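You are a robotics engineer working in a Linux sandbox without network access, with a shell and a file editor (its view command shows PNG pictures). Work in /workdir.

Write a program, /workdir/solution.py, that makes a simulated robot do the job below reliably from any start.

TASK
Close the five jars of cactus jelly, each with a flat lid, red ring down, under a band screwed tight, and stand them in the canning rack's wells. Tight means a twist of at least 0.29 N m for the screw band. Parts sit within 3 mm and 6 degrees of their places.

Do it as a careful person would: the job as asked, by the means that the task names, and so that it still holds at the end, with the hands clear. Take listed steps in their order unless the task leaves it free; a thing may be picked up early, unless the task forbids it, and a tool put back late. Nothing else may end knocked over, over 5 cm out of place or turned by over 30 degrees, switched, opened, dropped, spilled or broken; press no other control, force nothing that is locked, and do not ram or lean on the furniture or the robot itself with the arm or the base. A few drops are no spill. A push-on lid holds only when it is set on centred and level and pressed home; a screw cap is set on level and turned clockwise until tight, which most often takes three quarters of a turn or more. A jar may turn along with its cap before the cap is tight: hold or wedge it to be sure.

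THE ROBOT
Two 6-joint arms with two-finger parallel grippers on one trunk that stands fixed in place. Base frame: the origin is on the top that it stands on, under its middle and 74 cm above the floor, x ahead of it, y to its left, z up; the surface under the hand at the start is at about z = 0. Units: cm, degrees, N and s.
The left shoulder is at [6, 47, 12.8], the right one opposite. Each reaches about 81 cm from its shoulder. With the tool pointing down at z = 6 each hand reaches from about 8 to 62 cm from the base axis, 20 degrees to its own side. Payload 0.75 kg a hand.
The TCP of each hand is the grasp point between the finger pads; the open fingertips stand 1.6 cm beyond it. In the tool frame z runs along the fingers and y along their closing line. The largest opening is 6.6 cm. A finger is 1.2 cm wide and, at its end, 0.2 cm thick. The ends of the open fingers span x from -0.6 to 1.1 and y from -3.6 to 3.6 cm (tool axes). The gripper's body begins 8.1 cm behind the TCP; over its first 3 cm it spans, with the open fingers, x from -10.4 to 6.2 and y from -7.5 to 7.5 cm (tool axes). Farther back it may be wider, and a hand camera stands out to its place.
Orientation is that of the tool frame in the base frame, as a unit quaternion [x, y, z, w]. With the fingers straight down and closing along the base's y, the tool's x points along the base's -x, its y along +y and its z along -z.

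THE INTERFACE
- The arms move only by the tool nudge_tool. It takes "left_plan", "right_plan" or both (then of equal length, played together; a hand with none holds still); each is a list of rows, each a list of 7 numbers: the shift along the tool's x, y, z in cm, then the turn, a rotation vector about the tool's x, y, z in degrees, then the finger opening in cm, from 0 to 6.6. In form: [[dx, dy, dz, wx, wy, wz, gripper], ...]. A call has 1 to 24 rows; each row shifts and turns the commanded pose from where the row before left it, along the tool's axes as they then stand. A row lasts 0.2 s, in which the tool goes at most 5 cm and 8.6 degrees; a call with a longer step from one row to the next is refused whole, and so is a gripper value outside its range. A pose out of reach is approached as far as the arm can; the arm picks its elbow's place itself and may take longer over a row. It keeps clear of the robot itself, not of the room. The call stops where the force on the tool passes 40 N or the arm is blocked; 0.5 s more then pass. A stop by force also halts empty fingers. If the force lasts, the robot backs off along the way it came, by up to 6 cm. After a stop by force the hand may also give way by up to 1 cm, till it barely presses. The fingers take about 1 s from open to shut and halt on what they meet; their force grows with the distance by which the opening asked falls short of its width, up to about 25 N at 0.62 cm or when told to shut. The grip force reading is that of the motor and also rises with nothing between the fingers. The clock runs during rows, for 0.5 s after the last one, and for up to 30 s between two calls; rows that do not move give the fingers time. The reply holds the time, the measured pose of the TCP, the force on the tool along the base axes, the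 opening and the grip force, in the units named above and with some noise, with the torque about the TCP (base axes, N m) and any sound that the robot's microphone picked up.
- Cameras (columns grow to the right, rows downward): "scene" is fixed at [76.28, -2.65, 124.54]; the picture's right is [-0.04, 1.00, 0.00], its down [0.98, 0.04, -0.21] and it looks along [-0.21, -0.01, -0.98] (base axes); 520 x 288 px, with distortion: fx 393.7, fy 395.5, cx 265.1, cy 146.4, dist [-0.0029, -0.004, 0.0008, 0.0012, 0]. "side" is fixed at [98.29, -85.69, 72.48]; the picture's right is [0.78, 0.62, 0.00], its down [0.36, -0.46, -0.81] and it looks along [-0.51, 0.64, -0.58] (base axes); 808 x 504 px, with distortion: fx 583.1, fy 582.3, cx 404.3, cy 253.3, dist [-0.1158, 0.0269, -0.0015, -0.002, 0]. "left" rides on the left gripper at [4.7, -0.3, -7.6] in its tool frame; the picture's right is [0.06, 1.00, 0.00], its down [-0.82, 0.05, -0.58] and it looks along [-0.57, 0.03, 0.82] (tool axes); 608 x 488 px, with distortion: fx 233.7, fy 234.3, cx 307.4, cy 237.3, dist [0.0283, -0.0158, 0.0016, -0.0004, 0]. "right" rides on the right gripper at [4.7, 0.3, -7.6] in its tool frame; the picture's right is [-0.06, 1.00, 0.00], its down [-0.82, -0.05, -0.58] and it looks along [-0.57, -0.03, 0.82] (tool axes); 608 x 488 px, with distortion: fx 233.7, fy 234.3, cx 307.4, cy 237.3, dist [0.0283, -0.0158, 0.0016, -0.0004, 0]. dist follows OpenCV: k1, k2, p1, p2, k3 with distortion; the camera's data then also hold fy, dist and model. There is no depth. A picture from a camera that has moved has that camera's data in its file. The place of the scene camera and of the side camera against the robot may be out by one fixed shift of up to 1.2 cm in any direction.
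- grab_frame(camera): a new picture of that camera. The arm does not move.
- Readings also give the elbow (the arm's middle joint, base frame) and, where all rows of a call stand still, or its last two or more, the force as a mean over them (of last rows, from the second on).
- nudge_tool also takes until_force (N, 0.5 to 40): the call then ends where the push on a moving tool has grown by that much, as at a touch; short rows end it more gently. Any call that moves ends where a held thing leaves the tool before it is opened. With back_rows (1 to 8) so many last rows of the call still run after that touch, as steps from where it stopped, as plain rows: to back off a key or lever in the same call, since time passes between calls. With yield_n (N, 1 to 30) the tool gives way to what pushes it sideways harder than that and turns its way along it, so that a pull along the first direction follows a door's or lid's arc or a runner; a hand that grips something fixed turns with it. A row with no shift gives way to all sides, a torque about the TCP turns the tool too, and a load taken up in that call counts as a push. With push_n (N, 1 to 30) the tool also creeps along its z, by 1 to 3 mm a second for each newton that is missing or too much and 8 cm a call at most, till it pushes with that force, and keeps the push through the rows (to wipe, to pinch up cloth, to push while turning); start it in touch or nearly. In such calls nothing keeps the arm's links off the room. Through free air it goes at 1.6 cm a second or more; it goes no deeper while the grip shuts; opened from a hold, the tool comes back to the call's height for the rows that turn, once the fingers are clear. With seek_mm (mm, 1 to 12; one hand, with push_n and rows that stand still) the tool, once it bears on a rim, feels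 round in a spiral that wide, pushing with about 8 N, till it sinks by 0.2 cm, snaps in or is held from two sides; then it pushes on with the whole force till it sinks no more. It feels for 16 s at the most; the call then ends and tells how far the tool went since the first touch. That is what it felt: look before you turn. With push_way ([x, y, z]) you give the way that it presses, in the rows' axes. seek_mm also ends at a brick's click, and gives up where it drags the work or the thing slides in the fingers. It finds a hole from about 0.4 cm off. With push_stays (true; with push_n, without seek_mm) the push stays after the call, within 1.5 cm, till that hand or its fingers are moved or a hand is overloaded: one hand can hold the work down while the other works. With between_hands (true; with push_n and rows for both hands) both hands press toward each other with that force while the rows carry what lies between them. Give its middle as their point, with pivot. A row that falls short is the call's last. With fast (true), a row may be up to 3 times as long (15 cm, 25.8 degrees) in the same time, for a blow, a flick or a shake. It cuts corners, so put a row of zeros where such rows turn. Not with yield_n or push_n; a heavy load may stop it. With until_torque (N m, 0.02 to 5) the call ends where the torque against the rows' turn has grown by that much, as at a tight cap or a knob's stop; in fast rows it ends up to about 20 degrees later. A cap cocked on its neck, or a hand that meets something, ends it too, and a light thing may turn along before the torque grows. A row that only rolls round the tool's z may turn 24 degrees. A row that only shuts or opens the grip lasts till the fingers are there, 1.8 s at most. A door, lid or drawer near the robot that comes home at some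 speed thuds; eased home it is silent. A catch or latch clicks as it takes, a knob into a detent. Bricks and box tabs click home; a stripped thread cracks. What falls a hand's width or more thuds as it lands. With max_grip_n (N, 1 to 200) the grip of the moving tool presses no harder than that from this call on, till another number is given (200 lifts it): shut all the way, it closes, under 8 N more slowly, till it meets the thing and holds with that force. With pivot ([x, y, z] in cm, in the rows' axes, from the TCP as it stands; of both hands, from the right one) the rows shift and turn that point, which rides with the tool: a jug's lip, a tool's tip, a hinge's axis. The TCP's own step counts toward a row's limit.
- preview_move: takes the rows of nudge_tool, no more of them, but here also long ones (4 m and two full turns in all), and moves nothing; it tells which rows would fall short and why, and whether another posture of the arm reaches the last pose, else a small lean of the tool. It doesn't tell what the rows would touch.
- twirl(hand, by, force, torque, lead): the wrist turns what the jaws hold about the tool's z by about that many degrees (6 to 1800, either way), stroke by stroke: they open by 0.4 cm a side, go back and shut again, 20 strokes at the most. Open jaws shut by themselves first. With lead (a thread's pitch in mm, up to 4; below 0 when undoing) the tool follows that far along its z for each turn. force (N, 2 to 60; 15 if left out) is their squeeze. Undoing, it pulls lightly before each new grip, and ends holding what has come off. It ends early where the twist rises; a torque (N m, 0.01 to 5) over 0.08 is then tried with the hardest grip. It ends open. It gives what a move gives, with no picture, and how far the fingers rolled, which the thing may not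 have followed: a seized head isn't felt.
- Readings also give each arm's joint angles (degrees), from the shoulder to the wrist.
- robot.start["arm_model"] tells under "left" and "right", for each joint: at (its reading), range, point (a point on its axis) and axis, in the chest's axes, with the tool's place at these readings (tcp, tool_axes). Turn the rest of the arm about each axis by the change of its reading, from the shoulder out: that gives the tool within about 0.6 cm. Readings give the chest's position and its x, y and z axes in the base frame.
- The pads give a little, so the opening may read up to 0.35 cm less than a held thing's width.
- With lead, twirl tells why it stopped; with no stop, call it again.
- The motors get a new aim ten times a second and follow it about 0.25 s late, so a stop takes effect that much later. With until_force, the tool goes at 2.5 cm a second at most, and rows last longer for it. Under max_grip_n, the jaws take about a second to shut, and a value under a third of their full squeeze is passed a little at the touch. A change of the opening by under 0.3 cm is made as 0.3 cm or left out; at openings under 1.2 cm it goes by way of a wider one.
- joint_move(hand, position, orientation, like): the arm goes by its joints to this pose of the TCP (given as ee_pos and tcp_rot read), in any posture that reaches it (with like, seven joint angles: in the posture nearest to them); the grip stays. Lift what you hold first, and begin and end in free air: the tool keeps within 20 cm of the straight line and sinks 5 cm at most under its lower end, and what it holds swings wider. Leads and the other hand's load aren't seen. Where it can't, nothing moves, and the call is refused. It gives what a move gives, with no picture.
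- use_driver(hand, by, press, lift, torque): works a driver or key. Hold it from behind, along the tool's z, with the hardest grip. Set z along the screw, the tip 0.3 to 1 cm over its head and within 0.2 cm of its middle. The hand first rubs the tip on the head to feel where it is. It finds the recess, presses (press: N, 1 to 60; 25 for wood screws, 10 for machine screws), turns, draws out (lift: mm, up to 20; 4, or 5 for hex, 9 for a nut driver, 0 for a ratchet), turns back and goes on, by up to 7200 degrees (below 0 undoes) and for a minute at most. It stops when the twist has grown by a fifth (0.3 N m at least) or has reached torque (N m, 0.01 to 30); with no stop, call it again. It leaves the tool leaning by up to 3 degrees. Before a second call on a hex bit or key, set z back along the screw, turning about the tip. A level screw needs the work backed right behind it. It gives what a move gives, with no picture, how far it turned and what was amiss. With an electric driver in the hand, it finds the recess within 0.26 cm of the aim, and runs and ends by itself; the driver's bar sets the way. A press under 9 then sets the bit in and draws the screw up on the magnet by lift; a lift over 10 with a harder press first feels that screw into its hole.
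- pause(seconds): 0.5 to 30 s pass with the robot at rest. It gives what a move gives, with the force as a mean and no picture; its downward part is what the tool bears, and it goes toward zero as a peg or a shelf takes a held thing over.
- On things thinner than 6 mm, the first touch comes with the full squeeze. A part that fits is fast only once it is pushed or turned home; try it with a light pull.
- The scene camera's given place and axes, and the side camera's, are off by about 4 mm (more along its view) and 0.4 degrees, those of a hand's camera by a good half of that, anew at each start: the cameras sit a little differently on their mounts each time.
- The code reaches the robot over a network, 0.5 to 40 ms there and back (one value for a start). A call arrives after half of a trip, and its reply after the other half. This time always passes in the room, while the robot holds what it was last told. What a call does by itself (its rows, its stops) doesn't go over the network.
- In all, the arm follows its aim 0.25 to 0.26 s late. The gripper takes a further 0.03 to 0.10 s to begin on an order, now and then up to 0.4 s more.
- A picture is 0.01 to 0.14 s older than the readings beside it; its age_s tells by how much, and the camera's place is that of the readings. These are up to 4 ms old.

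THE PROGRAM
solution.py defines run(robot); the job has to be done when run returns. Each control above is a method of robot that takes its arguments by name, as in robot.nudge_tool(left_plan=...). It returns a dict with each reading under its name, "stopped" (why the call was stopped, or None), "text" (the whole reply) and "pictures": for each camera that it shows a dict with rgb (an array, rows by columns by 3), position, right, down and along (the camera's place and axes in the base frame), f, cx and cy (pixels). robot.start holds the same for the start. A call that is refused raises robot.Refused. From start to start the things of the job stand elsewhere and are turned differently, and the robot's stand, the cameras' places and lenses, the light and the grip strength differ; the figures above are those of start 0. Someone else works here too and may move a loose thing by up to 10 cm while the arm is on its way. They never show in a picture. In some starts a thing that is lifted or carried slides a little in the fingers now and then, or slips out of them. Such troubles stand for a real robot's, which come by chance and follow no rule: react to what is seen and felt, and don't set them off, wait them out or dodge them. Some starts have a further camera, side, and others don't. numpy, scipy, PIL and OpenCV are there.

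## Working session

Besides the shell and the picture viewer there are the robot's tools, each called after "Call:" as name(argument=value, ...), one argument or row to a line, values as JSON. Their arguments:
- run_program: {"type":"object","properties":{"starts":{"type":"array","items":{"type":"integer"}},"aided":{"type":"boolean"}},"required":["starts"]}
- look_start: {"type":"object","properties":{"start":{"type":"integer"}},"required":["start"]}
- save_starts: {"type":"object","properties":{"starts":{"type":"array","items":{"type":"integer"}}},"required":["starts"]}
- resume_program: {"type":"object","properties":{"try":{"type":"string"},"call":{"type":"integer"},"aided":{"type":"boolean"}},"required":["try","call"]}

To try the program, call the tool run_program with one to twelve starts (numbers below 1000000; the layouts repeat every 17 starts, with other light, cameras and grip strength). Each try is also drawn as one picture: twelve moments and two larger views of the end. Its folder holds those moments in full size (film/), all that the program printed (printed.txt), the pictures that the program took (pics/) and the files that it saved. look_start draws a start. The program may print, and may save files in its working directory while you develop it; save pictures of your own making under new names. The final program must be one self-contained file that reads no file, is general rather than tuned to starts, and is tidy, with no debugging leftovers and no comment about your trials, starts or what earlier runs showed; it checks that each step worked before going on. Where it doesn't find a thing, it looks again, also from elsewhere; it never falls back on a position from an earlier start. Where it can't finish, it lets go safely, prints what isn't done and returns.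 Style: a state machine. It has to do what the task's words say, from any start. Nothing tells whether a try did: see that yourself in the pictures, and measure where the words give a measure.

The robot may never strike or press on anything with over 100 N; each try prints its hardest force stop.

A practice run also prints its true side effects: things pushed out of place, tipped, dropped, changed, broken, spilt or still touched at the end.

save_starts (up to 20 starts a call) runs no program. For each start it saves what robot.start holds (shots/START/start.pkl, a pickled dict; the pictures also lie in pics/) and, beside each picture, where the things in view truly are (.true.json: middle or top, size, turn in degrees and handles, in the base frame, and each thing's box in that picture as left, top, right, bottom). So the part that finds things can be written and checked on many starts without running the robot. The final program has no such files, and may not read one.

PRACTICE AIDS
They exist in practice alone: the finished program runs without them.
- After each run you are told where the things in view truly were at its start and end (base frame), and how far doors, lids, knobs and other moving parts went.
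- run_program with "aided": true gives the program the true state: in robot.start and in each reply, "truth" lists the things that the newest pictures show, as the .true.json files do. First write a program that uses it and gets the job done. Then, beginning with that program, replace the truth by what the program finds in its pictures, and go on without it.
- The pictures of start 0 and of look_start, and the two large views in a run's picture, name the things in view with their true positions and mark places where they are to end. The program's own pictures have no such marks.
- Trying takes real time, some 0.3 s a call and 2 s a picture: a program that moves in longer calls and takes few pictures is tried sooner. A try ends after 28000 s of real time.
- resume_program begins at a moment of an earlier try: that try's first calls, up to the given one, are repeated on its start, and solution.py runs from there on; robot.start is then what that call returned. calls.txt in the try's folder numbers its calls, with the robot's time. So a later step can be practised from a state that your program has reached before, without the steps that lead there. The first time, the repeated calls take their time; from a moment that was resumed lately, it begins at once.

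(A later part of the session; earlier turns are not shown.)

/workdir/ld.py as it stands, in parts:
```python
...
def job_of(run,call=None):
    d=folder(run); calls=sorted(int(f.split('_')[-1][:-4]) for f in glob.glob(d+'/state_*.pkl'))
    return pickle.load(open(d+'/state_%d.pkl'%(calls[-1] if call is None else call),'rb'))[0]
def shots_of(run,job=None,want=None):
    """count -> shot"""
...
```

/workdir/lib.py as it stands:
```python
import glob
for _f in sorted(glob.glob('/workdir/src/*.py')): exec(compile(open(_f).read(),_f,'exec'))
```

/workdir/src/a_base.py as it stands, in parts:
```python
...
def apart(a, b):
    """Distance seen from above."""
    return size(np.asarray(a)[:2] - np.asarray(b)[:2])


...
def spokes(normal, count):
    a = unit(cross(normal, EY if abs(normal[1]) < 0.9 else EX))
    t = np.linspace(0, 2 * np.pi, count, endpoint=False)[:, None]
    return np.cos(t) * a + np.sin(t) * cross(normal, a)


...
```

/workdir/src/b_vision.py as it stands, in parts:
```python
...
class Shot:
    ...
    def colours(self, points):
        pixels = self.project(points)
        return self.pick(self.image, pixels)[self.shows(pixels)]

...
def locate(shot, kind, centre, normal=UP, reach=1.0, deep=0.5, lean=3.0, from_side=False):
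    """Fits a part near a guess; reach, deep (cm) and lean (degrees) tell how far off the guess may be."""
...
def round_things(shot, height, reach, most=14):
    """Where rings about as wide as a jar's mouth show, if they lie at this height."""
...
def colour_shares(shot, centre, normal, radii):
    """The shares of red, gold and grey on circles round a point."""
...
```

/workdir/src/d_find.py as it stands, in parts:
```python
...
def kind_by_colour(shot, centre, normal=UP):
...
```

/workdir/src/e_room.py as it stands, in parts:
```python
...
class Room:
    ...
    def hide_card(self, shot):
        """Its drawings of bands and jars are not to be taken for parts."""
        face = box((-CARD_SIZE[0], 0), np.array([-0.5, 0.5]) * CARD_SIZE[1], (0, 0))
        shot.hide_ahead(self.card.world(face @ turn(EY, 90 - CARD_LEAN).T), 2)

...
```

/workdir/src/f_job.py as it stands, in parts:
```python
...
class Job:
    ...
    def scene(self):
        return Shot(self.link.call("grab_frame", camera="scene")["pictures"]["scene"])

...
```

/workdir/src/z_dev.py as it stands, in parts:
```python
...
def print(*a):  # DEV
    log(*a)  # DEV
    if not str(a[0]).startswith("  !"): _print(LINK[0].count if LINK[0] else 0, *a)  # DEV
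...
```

```bash
cd /workdir && f(){ awk -v a=$2 -v b=$3 '$1>=a && $1<=b' runs/086_start$1/log.txt | grep -v "^[0-9]*   roll" | cut -c1-250; }; echo S13; f 13 66 100 | head -24; echo S15; f 15 225 250 | head -24; echo S8; f 8 205 232 | head -20; echo S5; f 5 1095 1120 | head -20; echo S16; f 16 60 137 | head -40
```

```text
S13
69 == next_step t 129 real 169
69 == take_jar t 129 real 169
72 examine jar [ 66.26 -29.    11.22] lean 2.0 q 0.93 1.00 | true [67.5, -29.2, 5.8] d [-1.08  0.18  0.63] tilt 0
75 examine jar [ 66.69 -28.63  10.04] lean 2.9 q 0.52 1.00 | true [67.5, -29.2, 5.8] d [-1.01  0.43 -0.55] tilt 0
84 at [-0.08  0.04 -0.06] [0.6 0.8 3.5]
86   ! stop 86 ['right_ee_pos: [68.86, -27.7, 15.17]', 'right_contact_force: [-4.5, -0.5, -0.4]', 'right_gripper_width: 5.0', 'right_elbow: [26.51, -41.4, 34.81]', "right joints allow a turn about the tool's z of: [190.0, -150.0]", 'stopped in row 5 
86 Trouble: stopped in row 5 (right hand): the held thing left the tool
86 == regroup t 154 real 193
89 == take_stock t 158 real 197
S15
227 well 0 [55.04 -9.63  3.65] moved [0.04 0.03 0.  ] [ 0.    0.03 -0.11] {0: 0.52, 1: 0.77, 2: 0.64}
231 closed [ 0.52  0.22 -0.38] q 0.45 0.86
233 closed [ 0.   -0.1   0.01] q 0.46 0.85
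239 at [-0.21  0.09 -0.03] [-3.7 -4.8  6.7]
241 == stow t 381 real 561
243   ! stop 243 ['right_ee_pos: [43.79, 12.54, 15.95]', 'right_contact_force: [2.7, 2.5, 0.4]', 'right_gripper_width: 4.99', 'right_elbow: [21.39, -27.69, 30.88]', "right joints allow a turn about the tool's z of: [230.0, -110.0]", 'stopped in row 7
243 Trouble: stopped in row 7 (right hand): the held thing left the tool
243 == regroup t 385 real 567
244 == inspect_closed_jar t 386 real 568
248 Trouble: the jar in work is not seen
248 == regroup t 391 real 576
248 == inspect_closed_jar t 391 real 576
S8
213 twists [0.22 0.53 0.45 0.54] 0.12860178783681914
213 == inspect_station t 343 real 533
216 work shows band off 0.11 rise 0.39 lean 0.6
216 top band [41.18  9.64 11.11] lean 0.6 q 0.69 1.00 | true [40.9, 9.9, 10.2] d [ 0.28 -0.27  0.08] tilt 0
216 == inspect_closed_jar t 346 real 537
218 work shows band off 0.02 rise 0.42 lean 1.1
218 top band [41.19  9.63 11.14] lean 1.1 q 0.68 1.00 | true [40.9, 9.9, 10.2] d [ 0.3  -0.29  0.11] tilt 0
218 plan [('0.24', 2, 'l', 62), ('0.94', 0, 'r', 62), ('0.24', 2, 'l', 62), ('0.41', 4, 'r', 32), ('0.24', 2, 'l', 62), ('0.18', 3, 'r', 32), ('0.26', 2, 'l', 54), ('0.55', 1, 'l', 62)]
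218 == take_closed_jar t 348 real 542
224 well 2 [46.53 -9.89  3.65] moved [-0.03 -0.04  0.  ] [0.01 0.02 0.04] {0: 0.58, 2: 0.57, 3: 0.63, 4: 0.68}
228 closed [ 0.01 -1.86  0.3 ] q 0.19 0.89
228 Trouble: the closed jar is not where it was
228 == regroup t 369 real 572
228 == inspect_closed_jar t 369 real 572
232 Trouble: the jar in work is not seen
232 == regroup t 377 real 583
232 == inspect_closed_jar t 377 real 583
S5
1096 twists [0.27 0.49 0.38 0.48] 0.15031673252851768
1096 == inspect_station t 1701 real 2412
1099 work shows band off 0.31 rise 0.36 lean 1.4
1099 top band [39.89 11.39 11.21] lean 1.4 q 0.70 1.00 | true [40.1, 11.3, 10.2] d [-0.2   0.08  0.18] tilt 0
1099 == inspect_closed_jar t 1704 real 2415
1101 work shows band off 0.04 rise 0.37 lean 1.2
1101 top band [39.89 11.36 11.22] lean 1.2 q 0.71 1.00 | true [40.1, 11.3, 10.2] d [-0.2   0.04  0.19] tilt 0
1101 plan [('0.51', 2, 'l', 44)]
1101 == take_closed_jar t 1706 real 2418
1105 well 2 [ 40.45 -10.65   3.65] moved [-0.04  0.04  0.  ] [0.   0.   0.02] {2: 0.66}
1107 closed [-0.05  0.02 -0.01] q 0.68 1.00
1109 closed [-0.02  0.01 -0.03] q 0.59 0.63
1112 at [-0.12 -0.    0.02] [ 1.  -0.8  2.1]
1114 == stow t 1727 real 2437
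1114   ! little room left 0.58
1115   ! stop 1115 ['left_ee_pos: [43.69, 9.78, 19.92]', 'left_contact_force: [-0.3, 0.3, 0.7]', 'left_gripper_width: 5.0', 'left_elbow: [12.7, 38.61, 41.41]', "left joints allow a turn about the tool's z of: [220.0, -130.0]", 'stopped in row 7 (left
1115 Trouble: stopped in row 7 (left hand): the held thing left the tool
1115 == regroup t 1730 real 2441
1116 == inspect_closed_jar t 1730 real 2442
1120 Trouble: the jar in work is not seen
S16
60 hold band q 0.82 0.60 moved [-0.27  0.31  0.05] 2.3 w 0.8 32.7 ahead/up [0.05 0.48] True
60 hold band [40.25  9.93  5.88] lean 0.5 q 0.82 0.60 | true [40.2, 9.9, 5.0] d [0.05 0.03 0.05] tilt 0
60 == put_aside t 121 real 150
64 hold band q 0.81 0.59 moved [ 0.11 -0.01 -0.04] 1.0 w 0.8 32.7 ahead/up [0.16 0.41] True
64 hold band [51.76 26.16  5.55] lean 1.2 q 0.81 0.59 | true [51.5, 26.4, 4.6] d [ 0.25 -0.23  0.12] tilt 0
70 == next_step t 134 real 168
70 == take_jar t 134 real 168
73 examine jar [ 58.7  -32.78  10.62] lean 1.4 q 0.87 1.00 | true [59.1, -32.8, 5.8] d [-0.29  0.05  0.02] tilt 0
76 examine jar [ 58.77 -32.78  10.68] lean 0.8 q 0.56 1.00 | true [59.1, -32.8, 5.8] d [-0.36 -0.04  0.08] tilt 0
85 at [-0.12 -0.11 -0.21] [-1.1 -0.9  3. ]
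88 hold jar q 0.50 0.52 moved [-0.09 -0.07  0.09] 0.3 w 6.35 32.8 ahead/up [-1.66  2.22] True
88 hold jar [ 58.75 -32.64  13.99] lean 0.4 q 0.50 0.52 | true [59.1, -32.6, 9.0] d [-0.38 -0.04  0.19] tilt 0
88 == bring_jar t 157 real 197
93 hold jar q 0.51 0.51 moved [-0.07  0.04  0.  ] 0.4 w 6.35 32.9 ahead/up [-1.66  2.22] True
93 hold jar [38.28  9.49 13.54] lean 0.6 q 0.51 0.51 | true [38.5, 9.6, 8.5] d [-0.23 -0.16  0.24] tilt 1
99 == inspect_station t 176 real 225
103 work shows jar off 0.40 rise 0.11 lean 1.0
103 top jar [38.77  9.54 10.71] lean 1.0 q 0.83 1.00 | true [38.7, 9.5, 5.8] d [ 0.06 -0.05  0.11] tilt 0
103 == take_lid t 186 real 233
106 examine lid [51.83 14.16  2.6 ] lean 0.7 q 0.84 1.00 | true [51.7, 14.3, 2.4] d [ 0.13 -0.15  0.02] tilt 0
114 at [ 0.04  0.08 -0.05] [10.1 -5.4 -1.9]
117 hold lid q 0.68 0.89 moved [0.1  0.25 0.01] 0.9 w 6.27 7.5 ahead/up [-1.35  1.27] True
117 hold lid [51.94 14.21  5.81] lean 1.0 q 0.68 0.89 | true [51.8, 14.4, 5.6] d [ 0.14 -0.19  0.03] tilt 0
117 == set_lid t 202 real 251
121 hold lid q 0.63 0.88 moved [-0.05  0.02 -0.01] 0.4 w 6.27 8.3 ahead/up [-1.37  1.29] True
121 hold lid [40.38  7.71 14.72] lean 0.3 q 0.63 0.88 | true [40.3, 7.8, 14.5] d [ 0.08 -0.09  0.04] tilt 1
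121 under it [ 0.   -0.04  0.02] q 0.75 0.27
125 above [ 0.13 -0.13  0.32]
126 lowered [ 0.1  -0.1   0.23] [ 0.8 -2.6  5.8]
131 == inspect_station t 221 real 283
136 Trouble: the jar in work is not seen
136 == regroup t 226 real 290
136 == take_stock t 226 real 290
```

```bash
cd /workdir && cat t55.py && OMP_NUM_THREADS=1 python t55.py 3 0.9 086_start16:117-137 && awk '$1>=117 && $1<=137' runs/086_start16/calls.txt | cut -c1-200 | head -30
```

```text
from ld import *
import sys
ims=[]
for spec in sys.argv[3:]:
    run,calls=spec.split(':'); S=shots_of(run)
    if '-' in calls: a,b=map(int,calls.split('-')); cs=[c for c in S if a<=c<=b]
    else: cs=[int(c) for c in calls.split(',')]
    for c in cs:
        sh=S[c]; im=canvas(sh)
        if sh.held: draw(sh,sh.held.kind,sh.held.moved(*sh.tool),im)
        im[sh.clear==0]=(im[sh.clear==0]*0.7).astype(np.uint8)
        z=float(sys.argv[2]); im=cv2.resize(im,None,fx=z,fy=z,interpolation=cv2.INTER_AREA)
        cv2.putText(im,run[-8:]+':%d'%c,(3,14),0,0.5,(0,255,0),1); ims.append(im)
sheet(ims,int(sys.argv[1]))
117 201.8 s grab_frame
118 204.0 s nudge_tool
119 206.1 s nudge_tool
120 206.8 s nudge_tool
121 206.9 s grab_frame
122 208.6 s nudge_tool
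123 209.9 s nudge_tool
124 210.7 s nudge_tool
125 211.4 s nudge_tool
126 213.4 s nudge_tool
127 215.1 s nudge_tool
128 216.4 s nudge_tool
129 217.9 s nudge_tool
130 219.5 s nudge_tool
131 220.6 s nudge_tool
132 222.4 s nudge_tool
133 224.2 s nudge_tool
134 224.2 s grab_frame
135 226.4 s nudge_tool
136 226.5 s grab_frame
137 228.7 s nudge_tool
```

View /workdir/w/a.png

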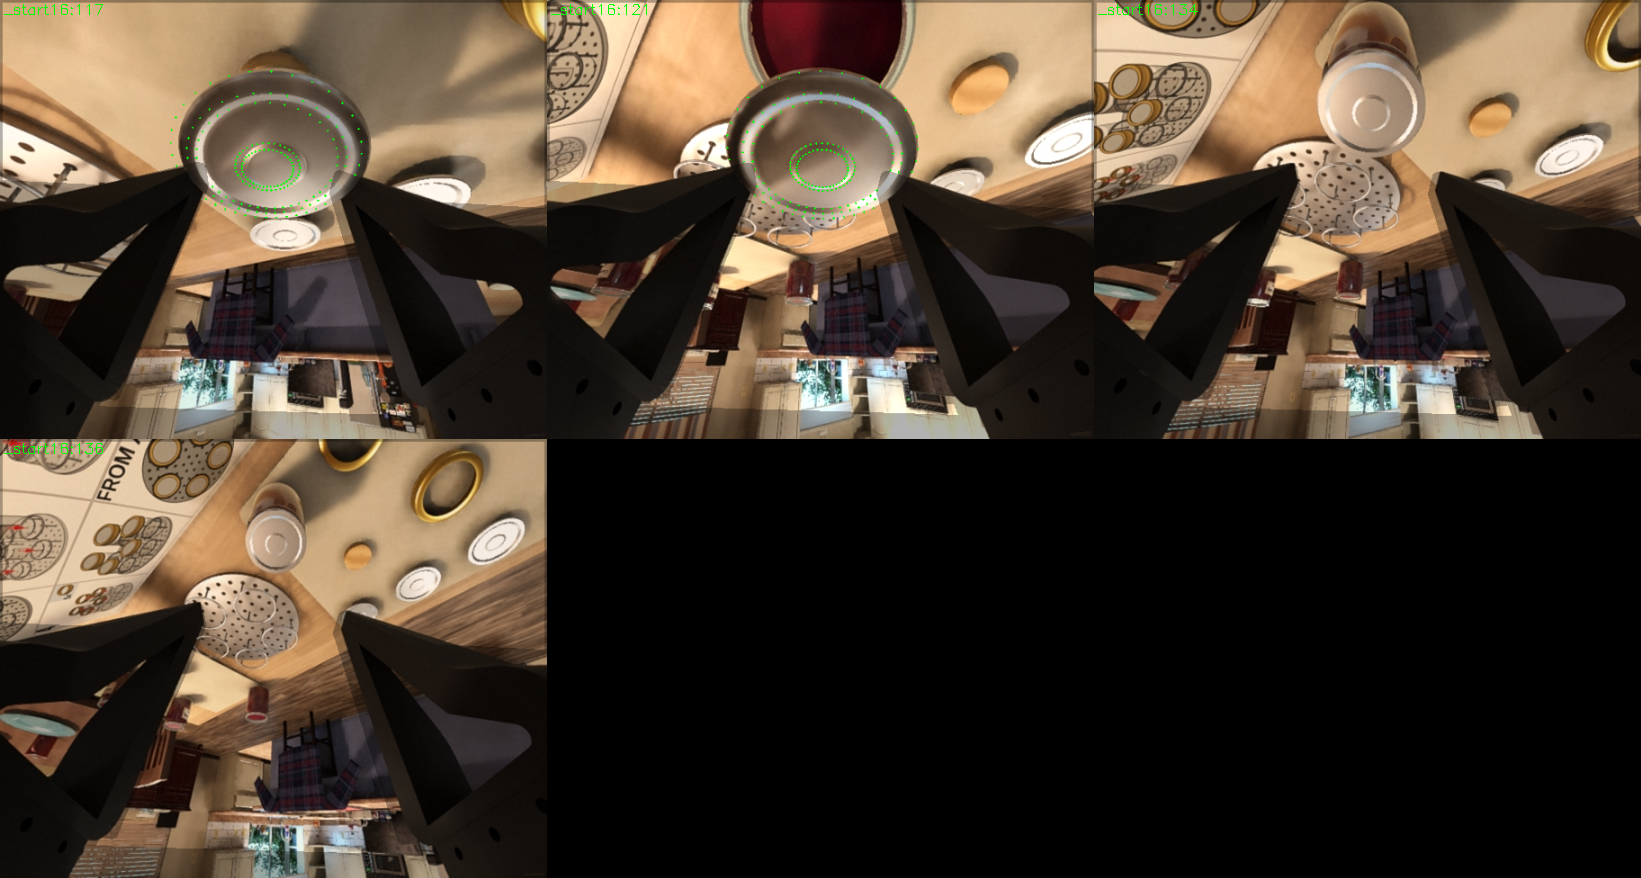

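```bash
cd /workdir && cat > t66.py <<'E'
from ld import *
run='086_start16'; S=shots_of(run); job=job_of(run,131)
for c in (134,136):
    sh=S[c]; job.room.hide_card(sh)
    for centre,score in zip(*round_things(sh,11.1,36)):
        if apart(centre,job.work.centre)<4:
            print(c,centre,score,kind_by_colour(sh,centre),colour_shares(sh,centre,UP,[0.6,1.4,2.1]),colour_shares(sh,centre,UP,[3,3.2,3.4]),np.median(sh.colours(centre+1.4*spokes(UP,36)),0))
            p=locate(sh,'lid',centre,UP,1.0,1.6,8.0); print(p.centre,p.quality,p.shown)
E
OMP_NUM_THREADS=1 python t66.py; OMP_NUM_THREADS=1 python t55.py 4 0.7 086_start13:72,75 086_start15:231,233,246,248 086_start8:218,224,228,230 086_start5:1109,1118
```

```text
134 [38.46  9.73 11.1 ] 0.59522074 None (np.float64(0.0), np.float64(0.0), np.float64(0.24074074074074073)) (np.float64(0.009259259259259259), np.float64(0.0), np.float64(0.4074074074074074)) [192.07 163.54 137.6 ]
[38.8   9.5  10.89] 0.8712871287128713 1.0
136 [38.63  9.51 11.1 ] 0.69054794 None (np.float64(0.0), np.float64(0.0), np.float64(0.16666666666666666)) (np.float64(0.0), np.float64(0.0), np.float64(0.28703703703703703)) [182.55 155.38 129.57]
[38.69  9.57 10.89] 0.8778877887788779 1.0
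```

View /workdir/w/a.png

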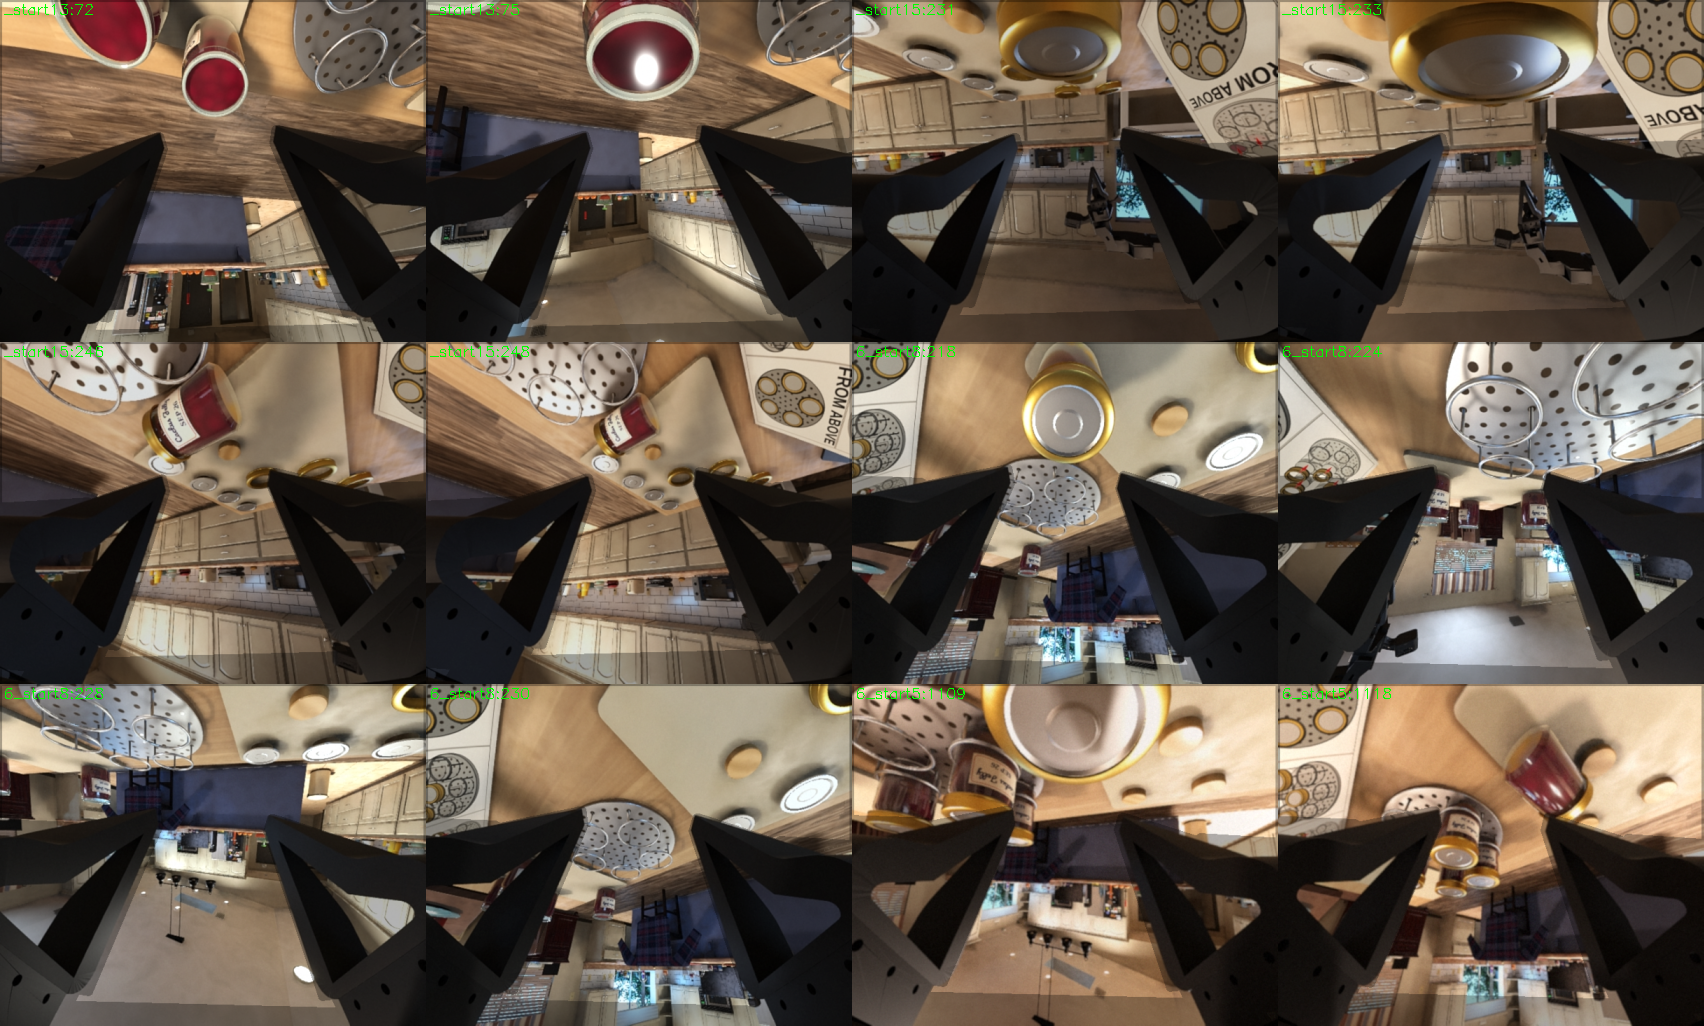

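```bash
cd /workdir && grep -H "! stop" runs/086*/log.txt | sed 's/"[a-z]* joints allow[^"]*", //' | cut -c1-620; f(){ awk -v a=$2 -v b=$3 '$1>=a && $1<=b' runs/086_start$1/log.txt | grep -v "^[0-9]*   roll" | cut -c1-200; }; echo S1; f 1 975 995 | head -16;  echo S2; f 2 145 165 | head -14; echo S3; f 3 525 545 | head -16; echo S0; f 0 215 235 | head
```

```text
runs/086_start0/log.txt:231   ! stop 231 ['left_ee_pos: [36.31, 16.87, 12.58]', 'left_contact_force: [2.6, -1.0, 3.8]', 'left_gripper_width: 4.59', 'left_elbow: [15.98, 37.29, 40.01]', 'stopped in row 1 (left hand): the force on the tool passed its limit at 44 N (the readings are from after the stop); the commanded pose is now the measured one'] 1
runs/086_start0/log.txt:1062   ! stop 1062 ['right_ee_pos: [54.52, -32.73, 10.97]', 'right_contact_force: [1.9, 0.9, 0.0]', 'right_gripper_width: 6.12', 'right_elbow: [17.8, -45.39, 40.99]', "stopped in row 6 (right hand): the force on the tool changed by as much as was asked; the commanded pose now lies on the row's line, as far along as the tool got"] 9
runs/086_start1/log.txt:987   ! stop 987 ['left_ee_pos: [39.6, 11.07, 12.99]', 'left_contact_force: [1.2, -1.3, 0.4]', 'left_gripper_width: 4.65', 'left_elbow: [19.81, 32.7, 36.11]', 'stopped in row 4 (left hand): the held thing left the tool; the commanded pose is now the measured one'] 5
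runs/086_start13/log.txt:86   ! stop 86 ['right_ee_pos: [68.86, -27.7, 15.17]', 'right_contact_force: [-4.5, -0.5, -0.4]', 'right_gripper_width: 5.0', 'right_elbow: [26.51, -41.4, 34.81]', 'stopped in row 5 (right hand): the held thing left the tool; the commanded pose is now the measured one'] 5
runs/086_start13/log.txt:873   ! stop 873 ['right_ee_pos: [62.97, 1.08, 11.55]', 'right_contact_force: [-11.5, -7.5, -4.0]', 'right_gripper_width: 6.18', 'right_elbow: [29.38, -30.1, 22.78]', 'stopped in row 4 (right hand): the force on the tool passed its limit at 40 N (the readings are from after the stop); the commanded pose is now the measured one'] 5
runs/086_start13/log.txt:874   ! stop 874 ['right_ee_pos: [62.42, 0.32, 13.19]', 'right_contact_force: [-6.1, -3.1, -5.3]', 'right_gripper_width: 6.18', 'right_elbow: [29.48, -30.01, 22.41]', 'stopped in row 8 (right hand): the force on the tool passed its limit at 40 N (the readings are from after the stop); the commanded pose is now the measured one'] 8
runs/086_start13/log.txt:876   ! stop 876 ['right_ee_pos: [62.72, 0.81, 12.04]', 'right_contact_force: [-15.3, -9.6, -2.8]', 'right_gripper_width: 6.18', 'right_elbow: [29.41, -30.0, 22.7]', "stopped in row 3 (right hand): the force on the tool changed by as much as was asked; the commanded pose now lies on the row's line, as far along as the tool got"] 5
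runs/086_start13/log.txt:878   ! stop 878 ['right_ee_pos: [60.56, -1.86, 8.73]', 'right_contact_force: [-10.7, -8.2, -2.1]', 'right_gripper_width: 6.62', 'right_elbow: [28.19, -31.5, 27.11]', 'stopped in row 3 (right hand): the force on the tool passed its limit at 40 N (the readings are from after the stop); the commanded pose is now the measured one'] 3
runs/086_start15/log.txt:243   ! stop 243 ['right_ee_pos: [43.79, 12.54, 15.95]', 'right_contact_force: [2.7, 2.5, 0.4]', 'right_gripper_width: 4.99', 'right_elbow: [21.39, -27.69, 30.88]', 'stopped in row 7 (right hand): the held thing left the tool; the commanded pose is now the measured one'] 19
runs/086_start16/log.txt:820   ! stop 820 ['left_ee_pos: [31.28, 12.44, 9.91]', 'left_contact_force: [-0.1, -0.4, 0.4]', 'left_gripper_width: 6.04', 'left_elbow: [12.69, 41.51, 42.11]', "stopped in row 4 (left hand): the force on the tool changed by as much as was asked; the commanded pose now lies on the row's line, as far along as the tool got"] 7
runs/086_start2/log.txt:157   ! stop 157 ['left_ee_pos: [41.16, 23.73, 16.02]', 'left_contact_force: [-1.5, 1.9, -1.2]', 'left_gripper_width: 0.0', 'left_elbow: [12.29, 42.78, 42.4]', 'stopped in row 7 (left hand): the held thing left the tool; the commanded pose is now the measured one'] 7
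runs/086_start2/log.txt:830   ! stop 830 ['right_ee_pos: [47.18, 13.24, 11.95]', 'right_contact_force: [-1.4, -1.8, -2.6]', 'right_gripper_width: 6.19', 'right_elbow: [21.5, -24.01, 25.6]', 'stopped in row 6 (right hand): the force on the tool passed its limit at 40 N (the readings are from after the stop); the commanded pose is now the measured one'] 9
runs/086_start2/log.txt:833   ! stop 833 ['right_ee_pos: [47.17, 13.17, 14.48]', 'right_contact_force: [7.9, 12.5, -2.2]', 'right_gripper_width: 6.19', 'right_elbow: [21.49, -24.08, 25.8]', "stopped in row 1 (right hand): the force on the tool changed by as much as was asked; the commanded pose now lies on the row's line, as far along as the tool got"] 8
runs/086_start3/log.txt:539   ! stop 539 ['left_ee_pos: [60.71, 28.84, 5.96]', 'left_contact_force: [-3.9, 0.6, -0.4]', 'left_gripper_width: 5.7', 'left_elbow: [24.3, 41.0, 36.6]', 'stopped in row 1 (left hand): the held thing left the tool; the commanded pose is now the measured one'] 5
runs/086_start3/log.txt:937   ! stop 937 ['left_ee_pos: [64.4, -3.14, 13.46]', 'left_contact_force: [10.3, -8.8, -9.7]', 'left_gripper_width: 6.12', 'left_elbow: [28.81, 27.59, 19.09]', 'left hand out of reach, approached as far as the arm can: row 1 (row 1: the arm is stretched; short by 1.6 cm and 5.0 degrees)', 'stopped in row 1 (left hand): the arm was blocked; the commanded pose is now the measured one'] 1
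runs/086_start3/log.txt:938   ! stop 938 ['left_ee_pos: [64.36, -3.19, 11.97]', 'left_contact_force: [-10.0, 7.7, -3.9]', 'left_gripper_width: 6.12', 'left_elbow: [28.8, 27.59, 19.2]', "stopped in row 1 (left hand): the force on the tool changed by as much as was asked; the commanded pose now lies on the row's line, as far along as the tool got"] 6
runs/086_start5/log.txt:1115   ! stop 1115 ['left_ee_pos: [43.69, 9.78, 19.92]', 'left_contact_force: [-0.3, 0.3, 0.7]', 'left_gripper_width: 5.0', 'left_elbow: [12.7, 38.61, 41.41]', 'stopped in row 7 (left hand): the held thing left the tool; the commanded pose is now the measured one'] 8
S1
987   ! stop 987 ['left_ee_pos: [39.6, 11.07, 12.99]', 'left_contact_force: [1.2, -1.3, 0.4]', 'left_gripper_width: 4.65', 'left_elbow: [19.81, 32.7, 36.11]', "left joints allow a turn about the tool'
987 Trouble: stopped in row 4 (left hand): the held thing left the tool
987 == regroup t 1538 real 2397
989 == take_stock t 1541 real 2398
992 work shows band off 0.86 rise 0.40 lean 0.3
992 top band [40.16 10.41 11.17] lean 0.3 q 0.76 1.00 | true [40.2, 10.5, 10.2] d [-0.03 -0.09  0.14] tilt 0
992 == next_step t 1548 real 2403
992 == inspect_station t 1548 real 2403
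994 work shows band off 0.85 rise 0.39 lean 0.1
994 top band [40.15 10.41 11.16] lean 0.1 q 0.77 1.00 | true [40.2, 10.5, 10.2] d [-0.05 -0.09  0.13] tilt 0
994 == tighten t 1550 real 2405
S2
145 examine band [42.57 27.01  2.96] lean 0.3 q 0.72 1.00 | true [43.0, 26.4, 1.8] d [-0.42  0.61  0.33] tilt 0
156 hold band q 0.77 0.56 moved [ 0.09  0.22 -0.09] 1.3 w 0.8 33.5 ahead/up [0.39 0.47] True
156 hold band [42.55 27.22  5.82] lean 1.3 q 0.77 0.56 | true [43.0, 26.7, 4.8] d [-0.46  0.54  0.19] tilt 0
156 == set_band t 259 real 382
157   ! stop 157 ['left_ee_pos: [41.16, 23.73, 16.02]', 'left_contact_force: [-1.5, 1.9, -1.2]', 'left_gripper_width: 0.0', 'left_elbow: [12.29, 42.78, 42.4]', "left joints allow a turn about the tool
157 Trouble: stopped in row 7 (left hand): the held thing left the tool
157 == regroup t 262 real 386
158 == take_stock t 263 real 387
160 work shows lid off 0.04 rise 0.22 lean 0.5
160 top lid [45.24 11.08 11.1 ] lean 0.5 q 0.85 1.00 | true [45.5, 10.4, 10.6] d [-0.26  0.68  0.32] tilt 0
S3
526 == inspect_station t 817 real 1229
529 work shows jar off 0.72 rise 0.05 lean 0.3
529 top jar [37.61 15.13 10.65] lean 0.3 q 0.94 1.00 | true [37.3, 15.1, 5.8] d [0.32 0.01 0.05] tilt 0
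529 == take_lid t 826 real 1237
531 examine lid [59.29 28.17  2.63] lean 0.4 q 0.61 1.00 | true [58.9, 28.4, 2.4] d [ 0.39 -0.23  0.05] tilt 0
535 at [ 0.07 -0.06  0.03] [ 8.4 -3.1 -2.2]
538 hold lid q 0.32 0.81 moved [ 0.09 -0.08  0.01] 1.4 w 6.21 6.7 ahead/up [-1.53  1.2 ] True
538 hold lid q 0.39 0.82 moved [-0.06 -0.08  0.01] 2.1 w 6.21 6.7 ahead/up [-1.67  1.21] True
538 hold lid q 0.21 0.80 moved [ 1.11 -0.55  0.72] 16.4 w 6.21 6.7 ahead/up [-0.41  1.92] True
538 hold lid [59.28 28.15  5.63] lean 2.1 q 0.39 0.82 | true [58.9, 28.3, 5.4] d [ 0.39 -0.16  0.05] tilt 0
538 == set_lid t 838 real 1250
539   ! stop 539 ['left_ee_pos: [60.71, 28.84, 5.96]', 'left_contact_force: [-3.9, 0.6, -0.4]', 'left_gripper_width: 5.7', 'left_elbow: [24.3, 41.0, 36.6]', "left joints allow a turn about the tool's 
539 Trouble: stopped in row 1 (left hand): the held thing left the tool
539 == regroup t 839 real 1252
540 == take_stock t 841 real 1254
542 work shows jar off 0.05 rise 0.03 lean 0.6
S0
215 work shows band off 0.20 rise 0.39 lean 0.5
215 top band [36.96 16.32 11.17] lean 0.5 q 0.82 1.00 | true [37.0, 16.3, 10.2] d [-0.03  0.01  0.14] tilt 0
215 == tighten t 354 real 560
218 band [ 0.14 -0.1   0.09] 0.7932960893854749
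231   ! stop 231 ['left_ee_pos: [36.31, 16.87, 12.58]', 'left_contact_force: [2.6, -1.0, 3.8]', 'left_gripper_width: 4.59', 'left_elbow: [15.98, 37.29, 40.01]', "left joints allow a turn about the too
231 Trouble: stopped in row 1 (left hand): the force on the tool passed its limit at 44 N (the readings are from after the stop)
231 == regroup t 385 real 642
233 == take_stock t 389 real 649
```

```bash
cd /workdir && for f in $(grep -l "held thing left" runs/*/log.txt); do n=$(grep "Trouble.*held thing left" $f | cut -d' ' -f1); for c in $n; do echo "$f $c $(awk -v c=$c '$1<=c && $2=="=="{s=$3} $1==c && /Trouble/{print s, $0; exit}' $f | cut -c1-100)"; done; done; echo; grep -c "== take_" runs/0[67]*/log.txt | awk -F: '$2>8'; echo; grep -h "^[0-9]* hold [a-z]* q" runs/086*/log.txt | awk '{gsub(/\[/," "); gsub(/\]/," "); d=sqrt($8*$8+$9*$9+$10*$10); if (d>0.6 && $5>0.4) print}' | head -30
```

```text
runs/058_start1/log.txt 173 set_lid 173 Trouble: stopped in row 1 (left hand): the held thing left the tool
runs/062_start1/log.txt 329 take_closed_jar 329 Trouble: stopped in row 4 (right hand): the held thing left the tool
runs/062_start1/log.txt 580 set_lid 580 Trouble: stopped in row 15 (left hand): the held thing left the tool
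runs/062_start1/log.txt 727 take_lid 727 Trouble: stopped in row 1 (left hand): the held thing left the tool
runs/062_start1/log.txt 1076 take_closed_jar 1076 Trouble: stopped in row 3 (right hand): the held thing left the tool
runs/062_start1/log.txt 1574 take_closed_jar 1574 Trouble: stopped in row 4 (right hand): the held thing left the tool
runs/062_start2/log.txt 229 stow 229 Trouble: stopped in row 10 (right hand): the held thing left the tool
runs/062_start2/log.txt 474 stow 474 Trouble: stopped in row 6 (right hand): the held thing left the tool
runs/062_start2/log.txt 523 bring_jar 523 Trouble: stopped in row 17 (right hand): the held thing left the tool
runs/062_start3/log.txt 143 put_aside 143 Trouble: stopped in row 4 (left hand): the held thing left the tool
runs/062_start5/log.txt 79 take_jar 79 Trouble: stopped in row 5 (right hand): the held thing left the tool
runs/062_start8/log.txt 1614 take_lid 1614 Trouble: stopped in row 5 (left hand): the held thing left the tool
runs/062_start8/log.txt 1927 take_lid 1927 Trouble: stopped in row 4 (left hand): the held thing left the tool
runs/062_start8/log.txt 2145 take_lid 2145 Trouble: stopped in row 4 (left hand): the held thing left the tool
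runs/063_start6/log.txt 117 a 117 Trouble stopped in row 1 (right hand): the held thing left the tool
runs/065_start1/log.txt 332 trial 332 Trouble stopped in row 5 (right hand): the held thing left the tool
runs/068_start1/log.txt 347 stow 347 Trouble: stopped in row 1 (right hand): the held thing left the tool
runs/074_start3/log.txt 835 bring_jar 835 Trouble: stopped in row 14 (right hand): the held thing left the tool
runs/080_start1/log.txt 626 take_lid 626 Trouble: stopped in row 4 (left hand): the held thing left the tool
runs/082_start0/log.txt 74 stand_up 74 Trouble: stopped in row 5 (right hand): the held thing left the tool
runs/084_start0/log.txt 75 stand_up 75 Trouble: stopped in row 22 (right hand): the held thing left the tool
runs/084_start11/log.txt 85 stand_up 85 Trouble: stopped in row 3 (right hand): the held thing left the tool
runs/084_start15/log.txt 81 stand_up 81 Trouble: stopped in row 8 (right hand): the held thing left the tool
runs/084_start4/log.txt 75 stand_up 75 Trouble: stopped in row 21 (right hand): the held thing left the tool
runs/085_start7/log.txt 91 stand_up 91 Trouble: stopped in row 7 (right hand): the held thing left the tool
runs/086_start1/log.txt 987 tighten 987 Trouble: stopped in row 4 (left hand): the held thing left the tool
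runs/086_start13/log.txt 86 take_jar 86 Trouble: stopped in row 5 (right hand): the held thing left the tool
runs/086_start15/log.txt 243 stow 243 Trouble: stopped in row 7 (right hand): the held thing left the tool
runs/086_start2/log.txt 157 set_band 157 Trouble: stopped in row 7 (left hand): the held thing left the tool
runs/086_start3/log.txt 539 set_lid 539 Trouble: stopped in row 1 (left hand): the held thing left the tool
runs/086_start5/log.txt 1115 stow 1115 Trouble: stopped in row 7 (left hand): the held thing left the tool

runs/062_start1/log.txt:48
runs/062_start2/log.txt:19
runs/062_start3/log.txt:14
runs/062_start5/log.txt:34
runs/062_start6/log.txt:33
runs/062_start8/log.txt:77
runs/074_start1/log.txt:23
runs/074_start2/log.txt:47
runs/074_start3/log.txt:37
runs/074_start5/log.txt:30
runs/074_start6/log.txt:37
runs/074_start8/log.txt:18

1034 hold jar q 0.53 0.55 moved   0.12 -0.08 -0.76  3.8 w 6.21 24.2 ahead/up  -1.61  2.02  True
572 hold jar q 0.41 0.58 moved  0.04 0.78 0.4   5.1 w 6.17 31.9 ahead/up  -1.14  2.42  True
855 hold lid q 0.43 0.66 moved  -0.29  0.53  1.17  17.0 w 6.25 8.1 ahead/up  -1.97  2.6   False
130 hold jar q 0.41 0.65 moved   0.3   0.68 -0.28  2.4 w 6.32 33.1 ahead/up  -0.89  1.88  True
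455 hold jar q 0.41 0.49 moved   0.23  0.57 -0.08  4.9 w 6.23 33.0 ahead/up  -1.23  1.63  True
455 hold jar q 0.41 0.49 moved   0.23  0.57 -0.08  4.9 w 6.23 33.0 ahead/up  -1.23  1.63  True
603 hold lid q 0.45 0.82 moved  -0.19 -0.48  2.08  10.7 w 6.27 8.5 ahead/up  -1.16  3.41  False
631 hold lid q 0.51 0.78 moved   0.04 -0.24  1.83  10.8 w 6.27 8.6 ahead/up  -1.32  3.09  False
664 hold lid q 0.52 0.69 moved  -0.09  0.2   1.75  10.5 w 6.23 9.0 ahead/up  -1.87  3.12  False
698 hold lid q 0.46 0.77 moved   0.44 -0.27  1.81  10.3 w 6.27 7.4 ahead/up  -1.31  3.08  False
729 hold lid q 0.47 0.74 moved  -0.1  -0.09  1.82  10.6 w 6.23 8.1 ahead/up  -1.61  3.19  False
758 hold lid q 0.52 0.82 moved   0.01 -0.7   1.81  10.1 w 6.23 7.6 ahead/up  -1.    3.07  False
791 hold lid q 0.48 0.76 moved  -0.03 -0.16  2.06  10.5 w 6.23 7.7 ahead/up  -1.54  3.45  False
515 hold jar q 0.43 0.48 moved  0.7  0.09 0.03  1.4 w 6.16 33.1 ahead/up  -1.2   1.75  True
515 hold jar q 0.43 0.48 moved  0.7  0.09 0.03  1.4 w 6.16 33.1 ahead/up  -1.2   1.75  True
954 hold jar q 0.51 0.51 moved   0.24 -0.02 -0.62  9.1 w 6.34 31.4 ahead/up  -1.25  2.14  True
102 hold jar q 0.46 0.50 moved   0.48 -0.05  0.42  0.4 w 6.19 32.6 ahead/up  -1.3   1.99  True
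```

```bash
cd /workdir && f(){ awk -v a=$2 -v b=$3 '$1>=a && $1<=b' runs/086_start$1/log.txt | grep -v "^[0-9]*   roll" | cut -c1-200; }; f 2 160 200 | head -20; echo; f 3 542 570 | head -20;  grep -h "calibrated\|scene shift\|^[0-9]*    [lr]" runs/086_start13/log.txt runs/086_start2/log.txt runs/086_start9/log.txt | cut -c1-260
```

```text
160 work shows lid off 0.04 rise 0.22 lean 0.5
160 top lid [45.24 11.08 11.1 ] lean 0.5 q 0.85 1.00 | true [45.5, 10.4, 10.6] d [-0.26  0.68  0.32] tilt 0
176 new band [42.04 25.73  2.96] lean 1.9 q 0.70 0.87 | true [42.4, 25.1, 1.8] d [-0.33  0.63  0.33] tilt 0
176 == next_step t 289 real 417
176 == inspect_station t 289 real 417
179 work shows lid off 0.01 rise 0.24 lean 0.5
179 top lid [45.24 11.11 11.11] lean 0.5 q 0.88 1.00 | true [45.5, 10.4, 10.6] d [-0.26  0.71  0.33] tilt 0
179 == take_band t 293 real 420
182 examine band [41.98 25.71  2.89] lean 0.2 q 0.74 1.00 | true [42.4, 25.1, 1.8] d [-0.43  0.61  0.26] tilt 0
193 hold band q 0.77 0.57 moved [0.14 0.07 0.04] 1.1 w 0.8 32.8 ahead/up [0.4  0.53] True
193 hold band [41.88 25.89  5.83] lean 1.8 q 0.77 0.57 | true [42.3, 25.3, 4.7] d [-0.43  0.61  0.3 ] tilt 1
193 == set_band t 307 real 436
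196 hold band q 0.72 0.58 moved [-0.03  0.03 -0.01] 1.1 w 0.8 33.4 ahead/up [0.35 0.48] True
196 hold band [46.31 10.21 15.23] lean 0.7 q 0.72 0.58 | true [46.5, 9.4, 14.1] d [-0.18  0.8   0.3 ] tilt 1
196 under it [ 0.03 -0.02  0.2 ] q 0.63 0.34
200 above [-0.   -0.01 -0.02]

542 work shows jar off 0.05 rise 0.03 lean 0.6
542 top jar [37.57 15.16 10.68] lean 0.6 q 0.75 0.97 | true [37.3, 15.1, 5.8] d [0.31 0.04 0.08] tilt 0
542 == next_step t 844 real 1257
542 == inspect_station t 844 real 1257
544 work shows jar off 0.02 rise 0.05 lean 0.6
544 top jar [37.61 15.15 10.7 ] lean 0.6 q 0.74 0.95 | true [37.3, 15.1, 5.8] d [0.36 0.03 0.1 ] tilt 0
544 == set_lid t 846 real 1259
547 hold lid q 0.25 0.90 moved [-0.25 -0.61 -0.63] 0.8 w 5.7 0.0 ahead/up [-1.37  0.64] True
547 hold lid q 0.17 0.86 moved [-0.12  0.15 -0.28] 2.0 w 5.7 0.0 ahead/up [-1.81  1.  ] True
547 hold lid q 0.36 0.68 moved [ 0.25 -0.85  0.41] 23.1 w 5.7 0.0 ahead/up [-0.85  1.68] True
547 hold lid [38.38 13.96 15.34] lean 23.4 q 0.36 0.68 | true [47.8, -10.9, 10.4] d [-9.45 24.92  4.77] tilt 0
547 under it [-0.05  0.05 -0.07] q 0.74 0.76
554 above [ 0.01 -0.06 -0.01]
555 lowered [ 0.31 -0.12  0.6 ] [-2.  -0.7  6. ]
560 == inspect_station t 865 real 1281
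563 work shows jar off 0.18 rise -0.03 lean 0.3
563 top jar [37.48 15.04 10.67] lean 0.3 q 0.95 1.00 | true [37.2, 15.0, 5.8] d [0.29 0.02 0.07] tilt 0
563 == take_lid t 869 real 1285
565 examine lid [58.75 38.53  2.64] lean 1.0 q 0.67 1.00 | true [58.3, 38.8, 2.4] d [ 0.45 -0.27  0.06] tilt 0
26 calibrated left 49 [-0.    0.7  -0.29 -3.25  2.43 -0.05  0.   -0.    0.46  0.04  0.1  -0.25 -0.14  0.01  0.  ] [0.34 0.36 0.36 0.38 0.37] 5 -18.0
50 calibrated right 34 [ 0.    0.35 -0.03  1.9   4.65 -1.82  0.    0.    0.3   0.04 -0.07  0.05 -0.27  0.22 -0.03] [0.39 0.37 0.2  0.14 0.12] 4 -16.5
51 scene shift [-1.56 -0.45  0.  ] [55.14 -9.45  0.  ]
51    left -1.89 -19.03
51    right -0.58 -18.30
26 calibrated left 54 [-0.    0.49 -0.23 -1.3   1.7  -0.77  0.    0.    0.08  0.1   0.16 -0.48 -0.01 -0.55  0.01] [0.41 0.39 0.32 0.25 0.37] 5 -33.0
50 calibrated right 36 [ 0.   -0.16  0.09  1.78 -0.39  1.59  0.    0.    0.11  0.07  0.06  0.04 -0.21  0.08  0.03] [0.24 0.25 0.26 0.24 0.12] 5 -31.5
51 scene shift [ 0.25 -0.77  0.  ] [55.3  -8.42  0.  ]
51    left -0.21 -32.92
51    right -0.18 -32.49
26 calibrated left 58 [-0.    0.38  0.13 -2.07  0.17 -0.3   0.   -0.    0.31 -0.13  0.06 -0.22 -0.13  0.18  0.01] [0.36 0.24 0.37 0.34 0.3 ] 5 -34.5
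50 calibrated right 36 [-0.   -0.66  0.28  3.51 -0.47 -1.81  0.    0.   -0.12 -0.12  0.03  0.14  0.01  0.12 -0.03] [0.18 0.14 0.23 0.15 0.15] 5 -33.0
51 scene shift [0.04 1.93 0.  ] [44.94 -3.07  0.  ]
51    left -0.46 -34.96
51    right -1.06 -34.77
```

```bash
cd /workdir && grep "scene shift" runs/086*/log.txt | cut -c1-100; python - <<'E'
import cv2,glob,numpy as np
ims=[cv2.resize(cv2.imread(sorted(glob.glob('runs/086_start%d/pics/*scene.png'%n))[-1]),None,fx=1.7,fy=1.7,interpolation=cv2.INTER_CUBIC) for n in (2,13,0,9)]
cv2.imwrite('w/a.png',np.vstack([np.hstack(ims[:2]),np.hstack(ims[2:])]))
E
```

```text
runs/086_start0/log.txt:51 scene shift [0.62 0.01 0.  ] [45.42 -4.04  0.  ]
runs/086_start1/log.txt:51 scene shift [-0.31 -0.94  0.  ] [ 50.64 -10.34   0.  ]
runs/086_start13/log.txt:51 scene shift [-1.56 -0.45  0.  ] [55.14 -9.45  0.  ]
runs/086_start15/log.txt:51 scene shift [-0.42  0.49  0.  ] [48.23 -4.81  0.  ]
runs/086_start16/log.txt:51 scene shift [-0.59  1.35  0.  ] [ 48.36 -11.25   0.  ]
runs/086_start2/log.txt:51 scene shift [ 0.25 -0.77  0.  ] [55.3  -8.42  0.  ]
runs/086_start3/log.txt:51 scene shift [-0.38 -1.21  0.  ] [52.22 -4.21  0.  ]
runs/086_start4/log.txt:51 scene shift [-0.41 -0.42  0.  ] [47.69 -9.57  0.  ]
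runs/086_start5/log.txt:51 scene shift [ 0.42 -1.32  0.  ] [ 48.62 -11.07   0.  ]
runs/086_start7/log.txt:51 scene shift [-0.06 -0.69  0.  ] [ 48.34 -11.84   0.  ]
runs/086_start8/log.txt:51 scene shift [ 1.02 -0.37  0.  ] [ 54.87 -10.32   0.  ]
runs/086_start9/log.txt:51 scene shift [0.04 1.93 0.  ] [44.94 -3.07  0.  ]
```

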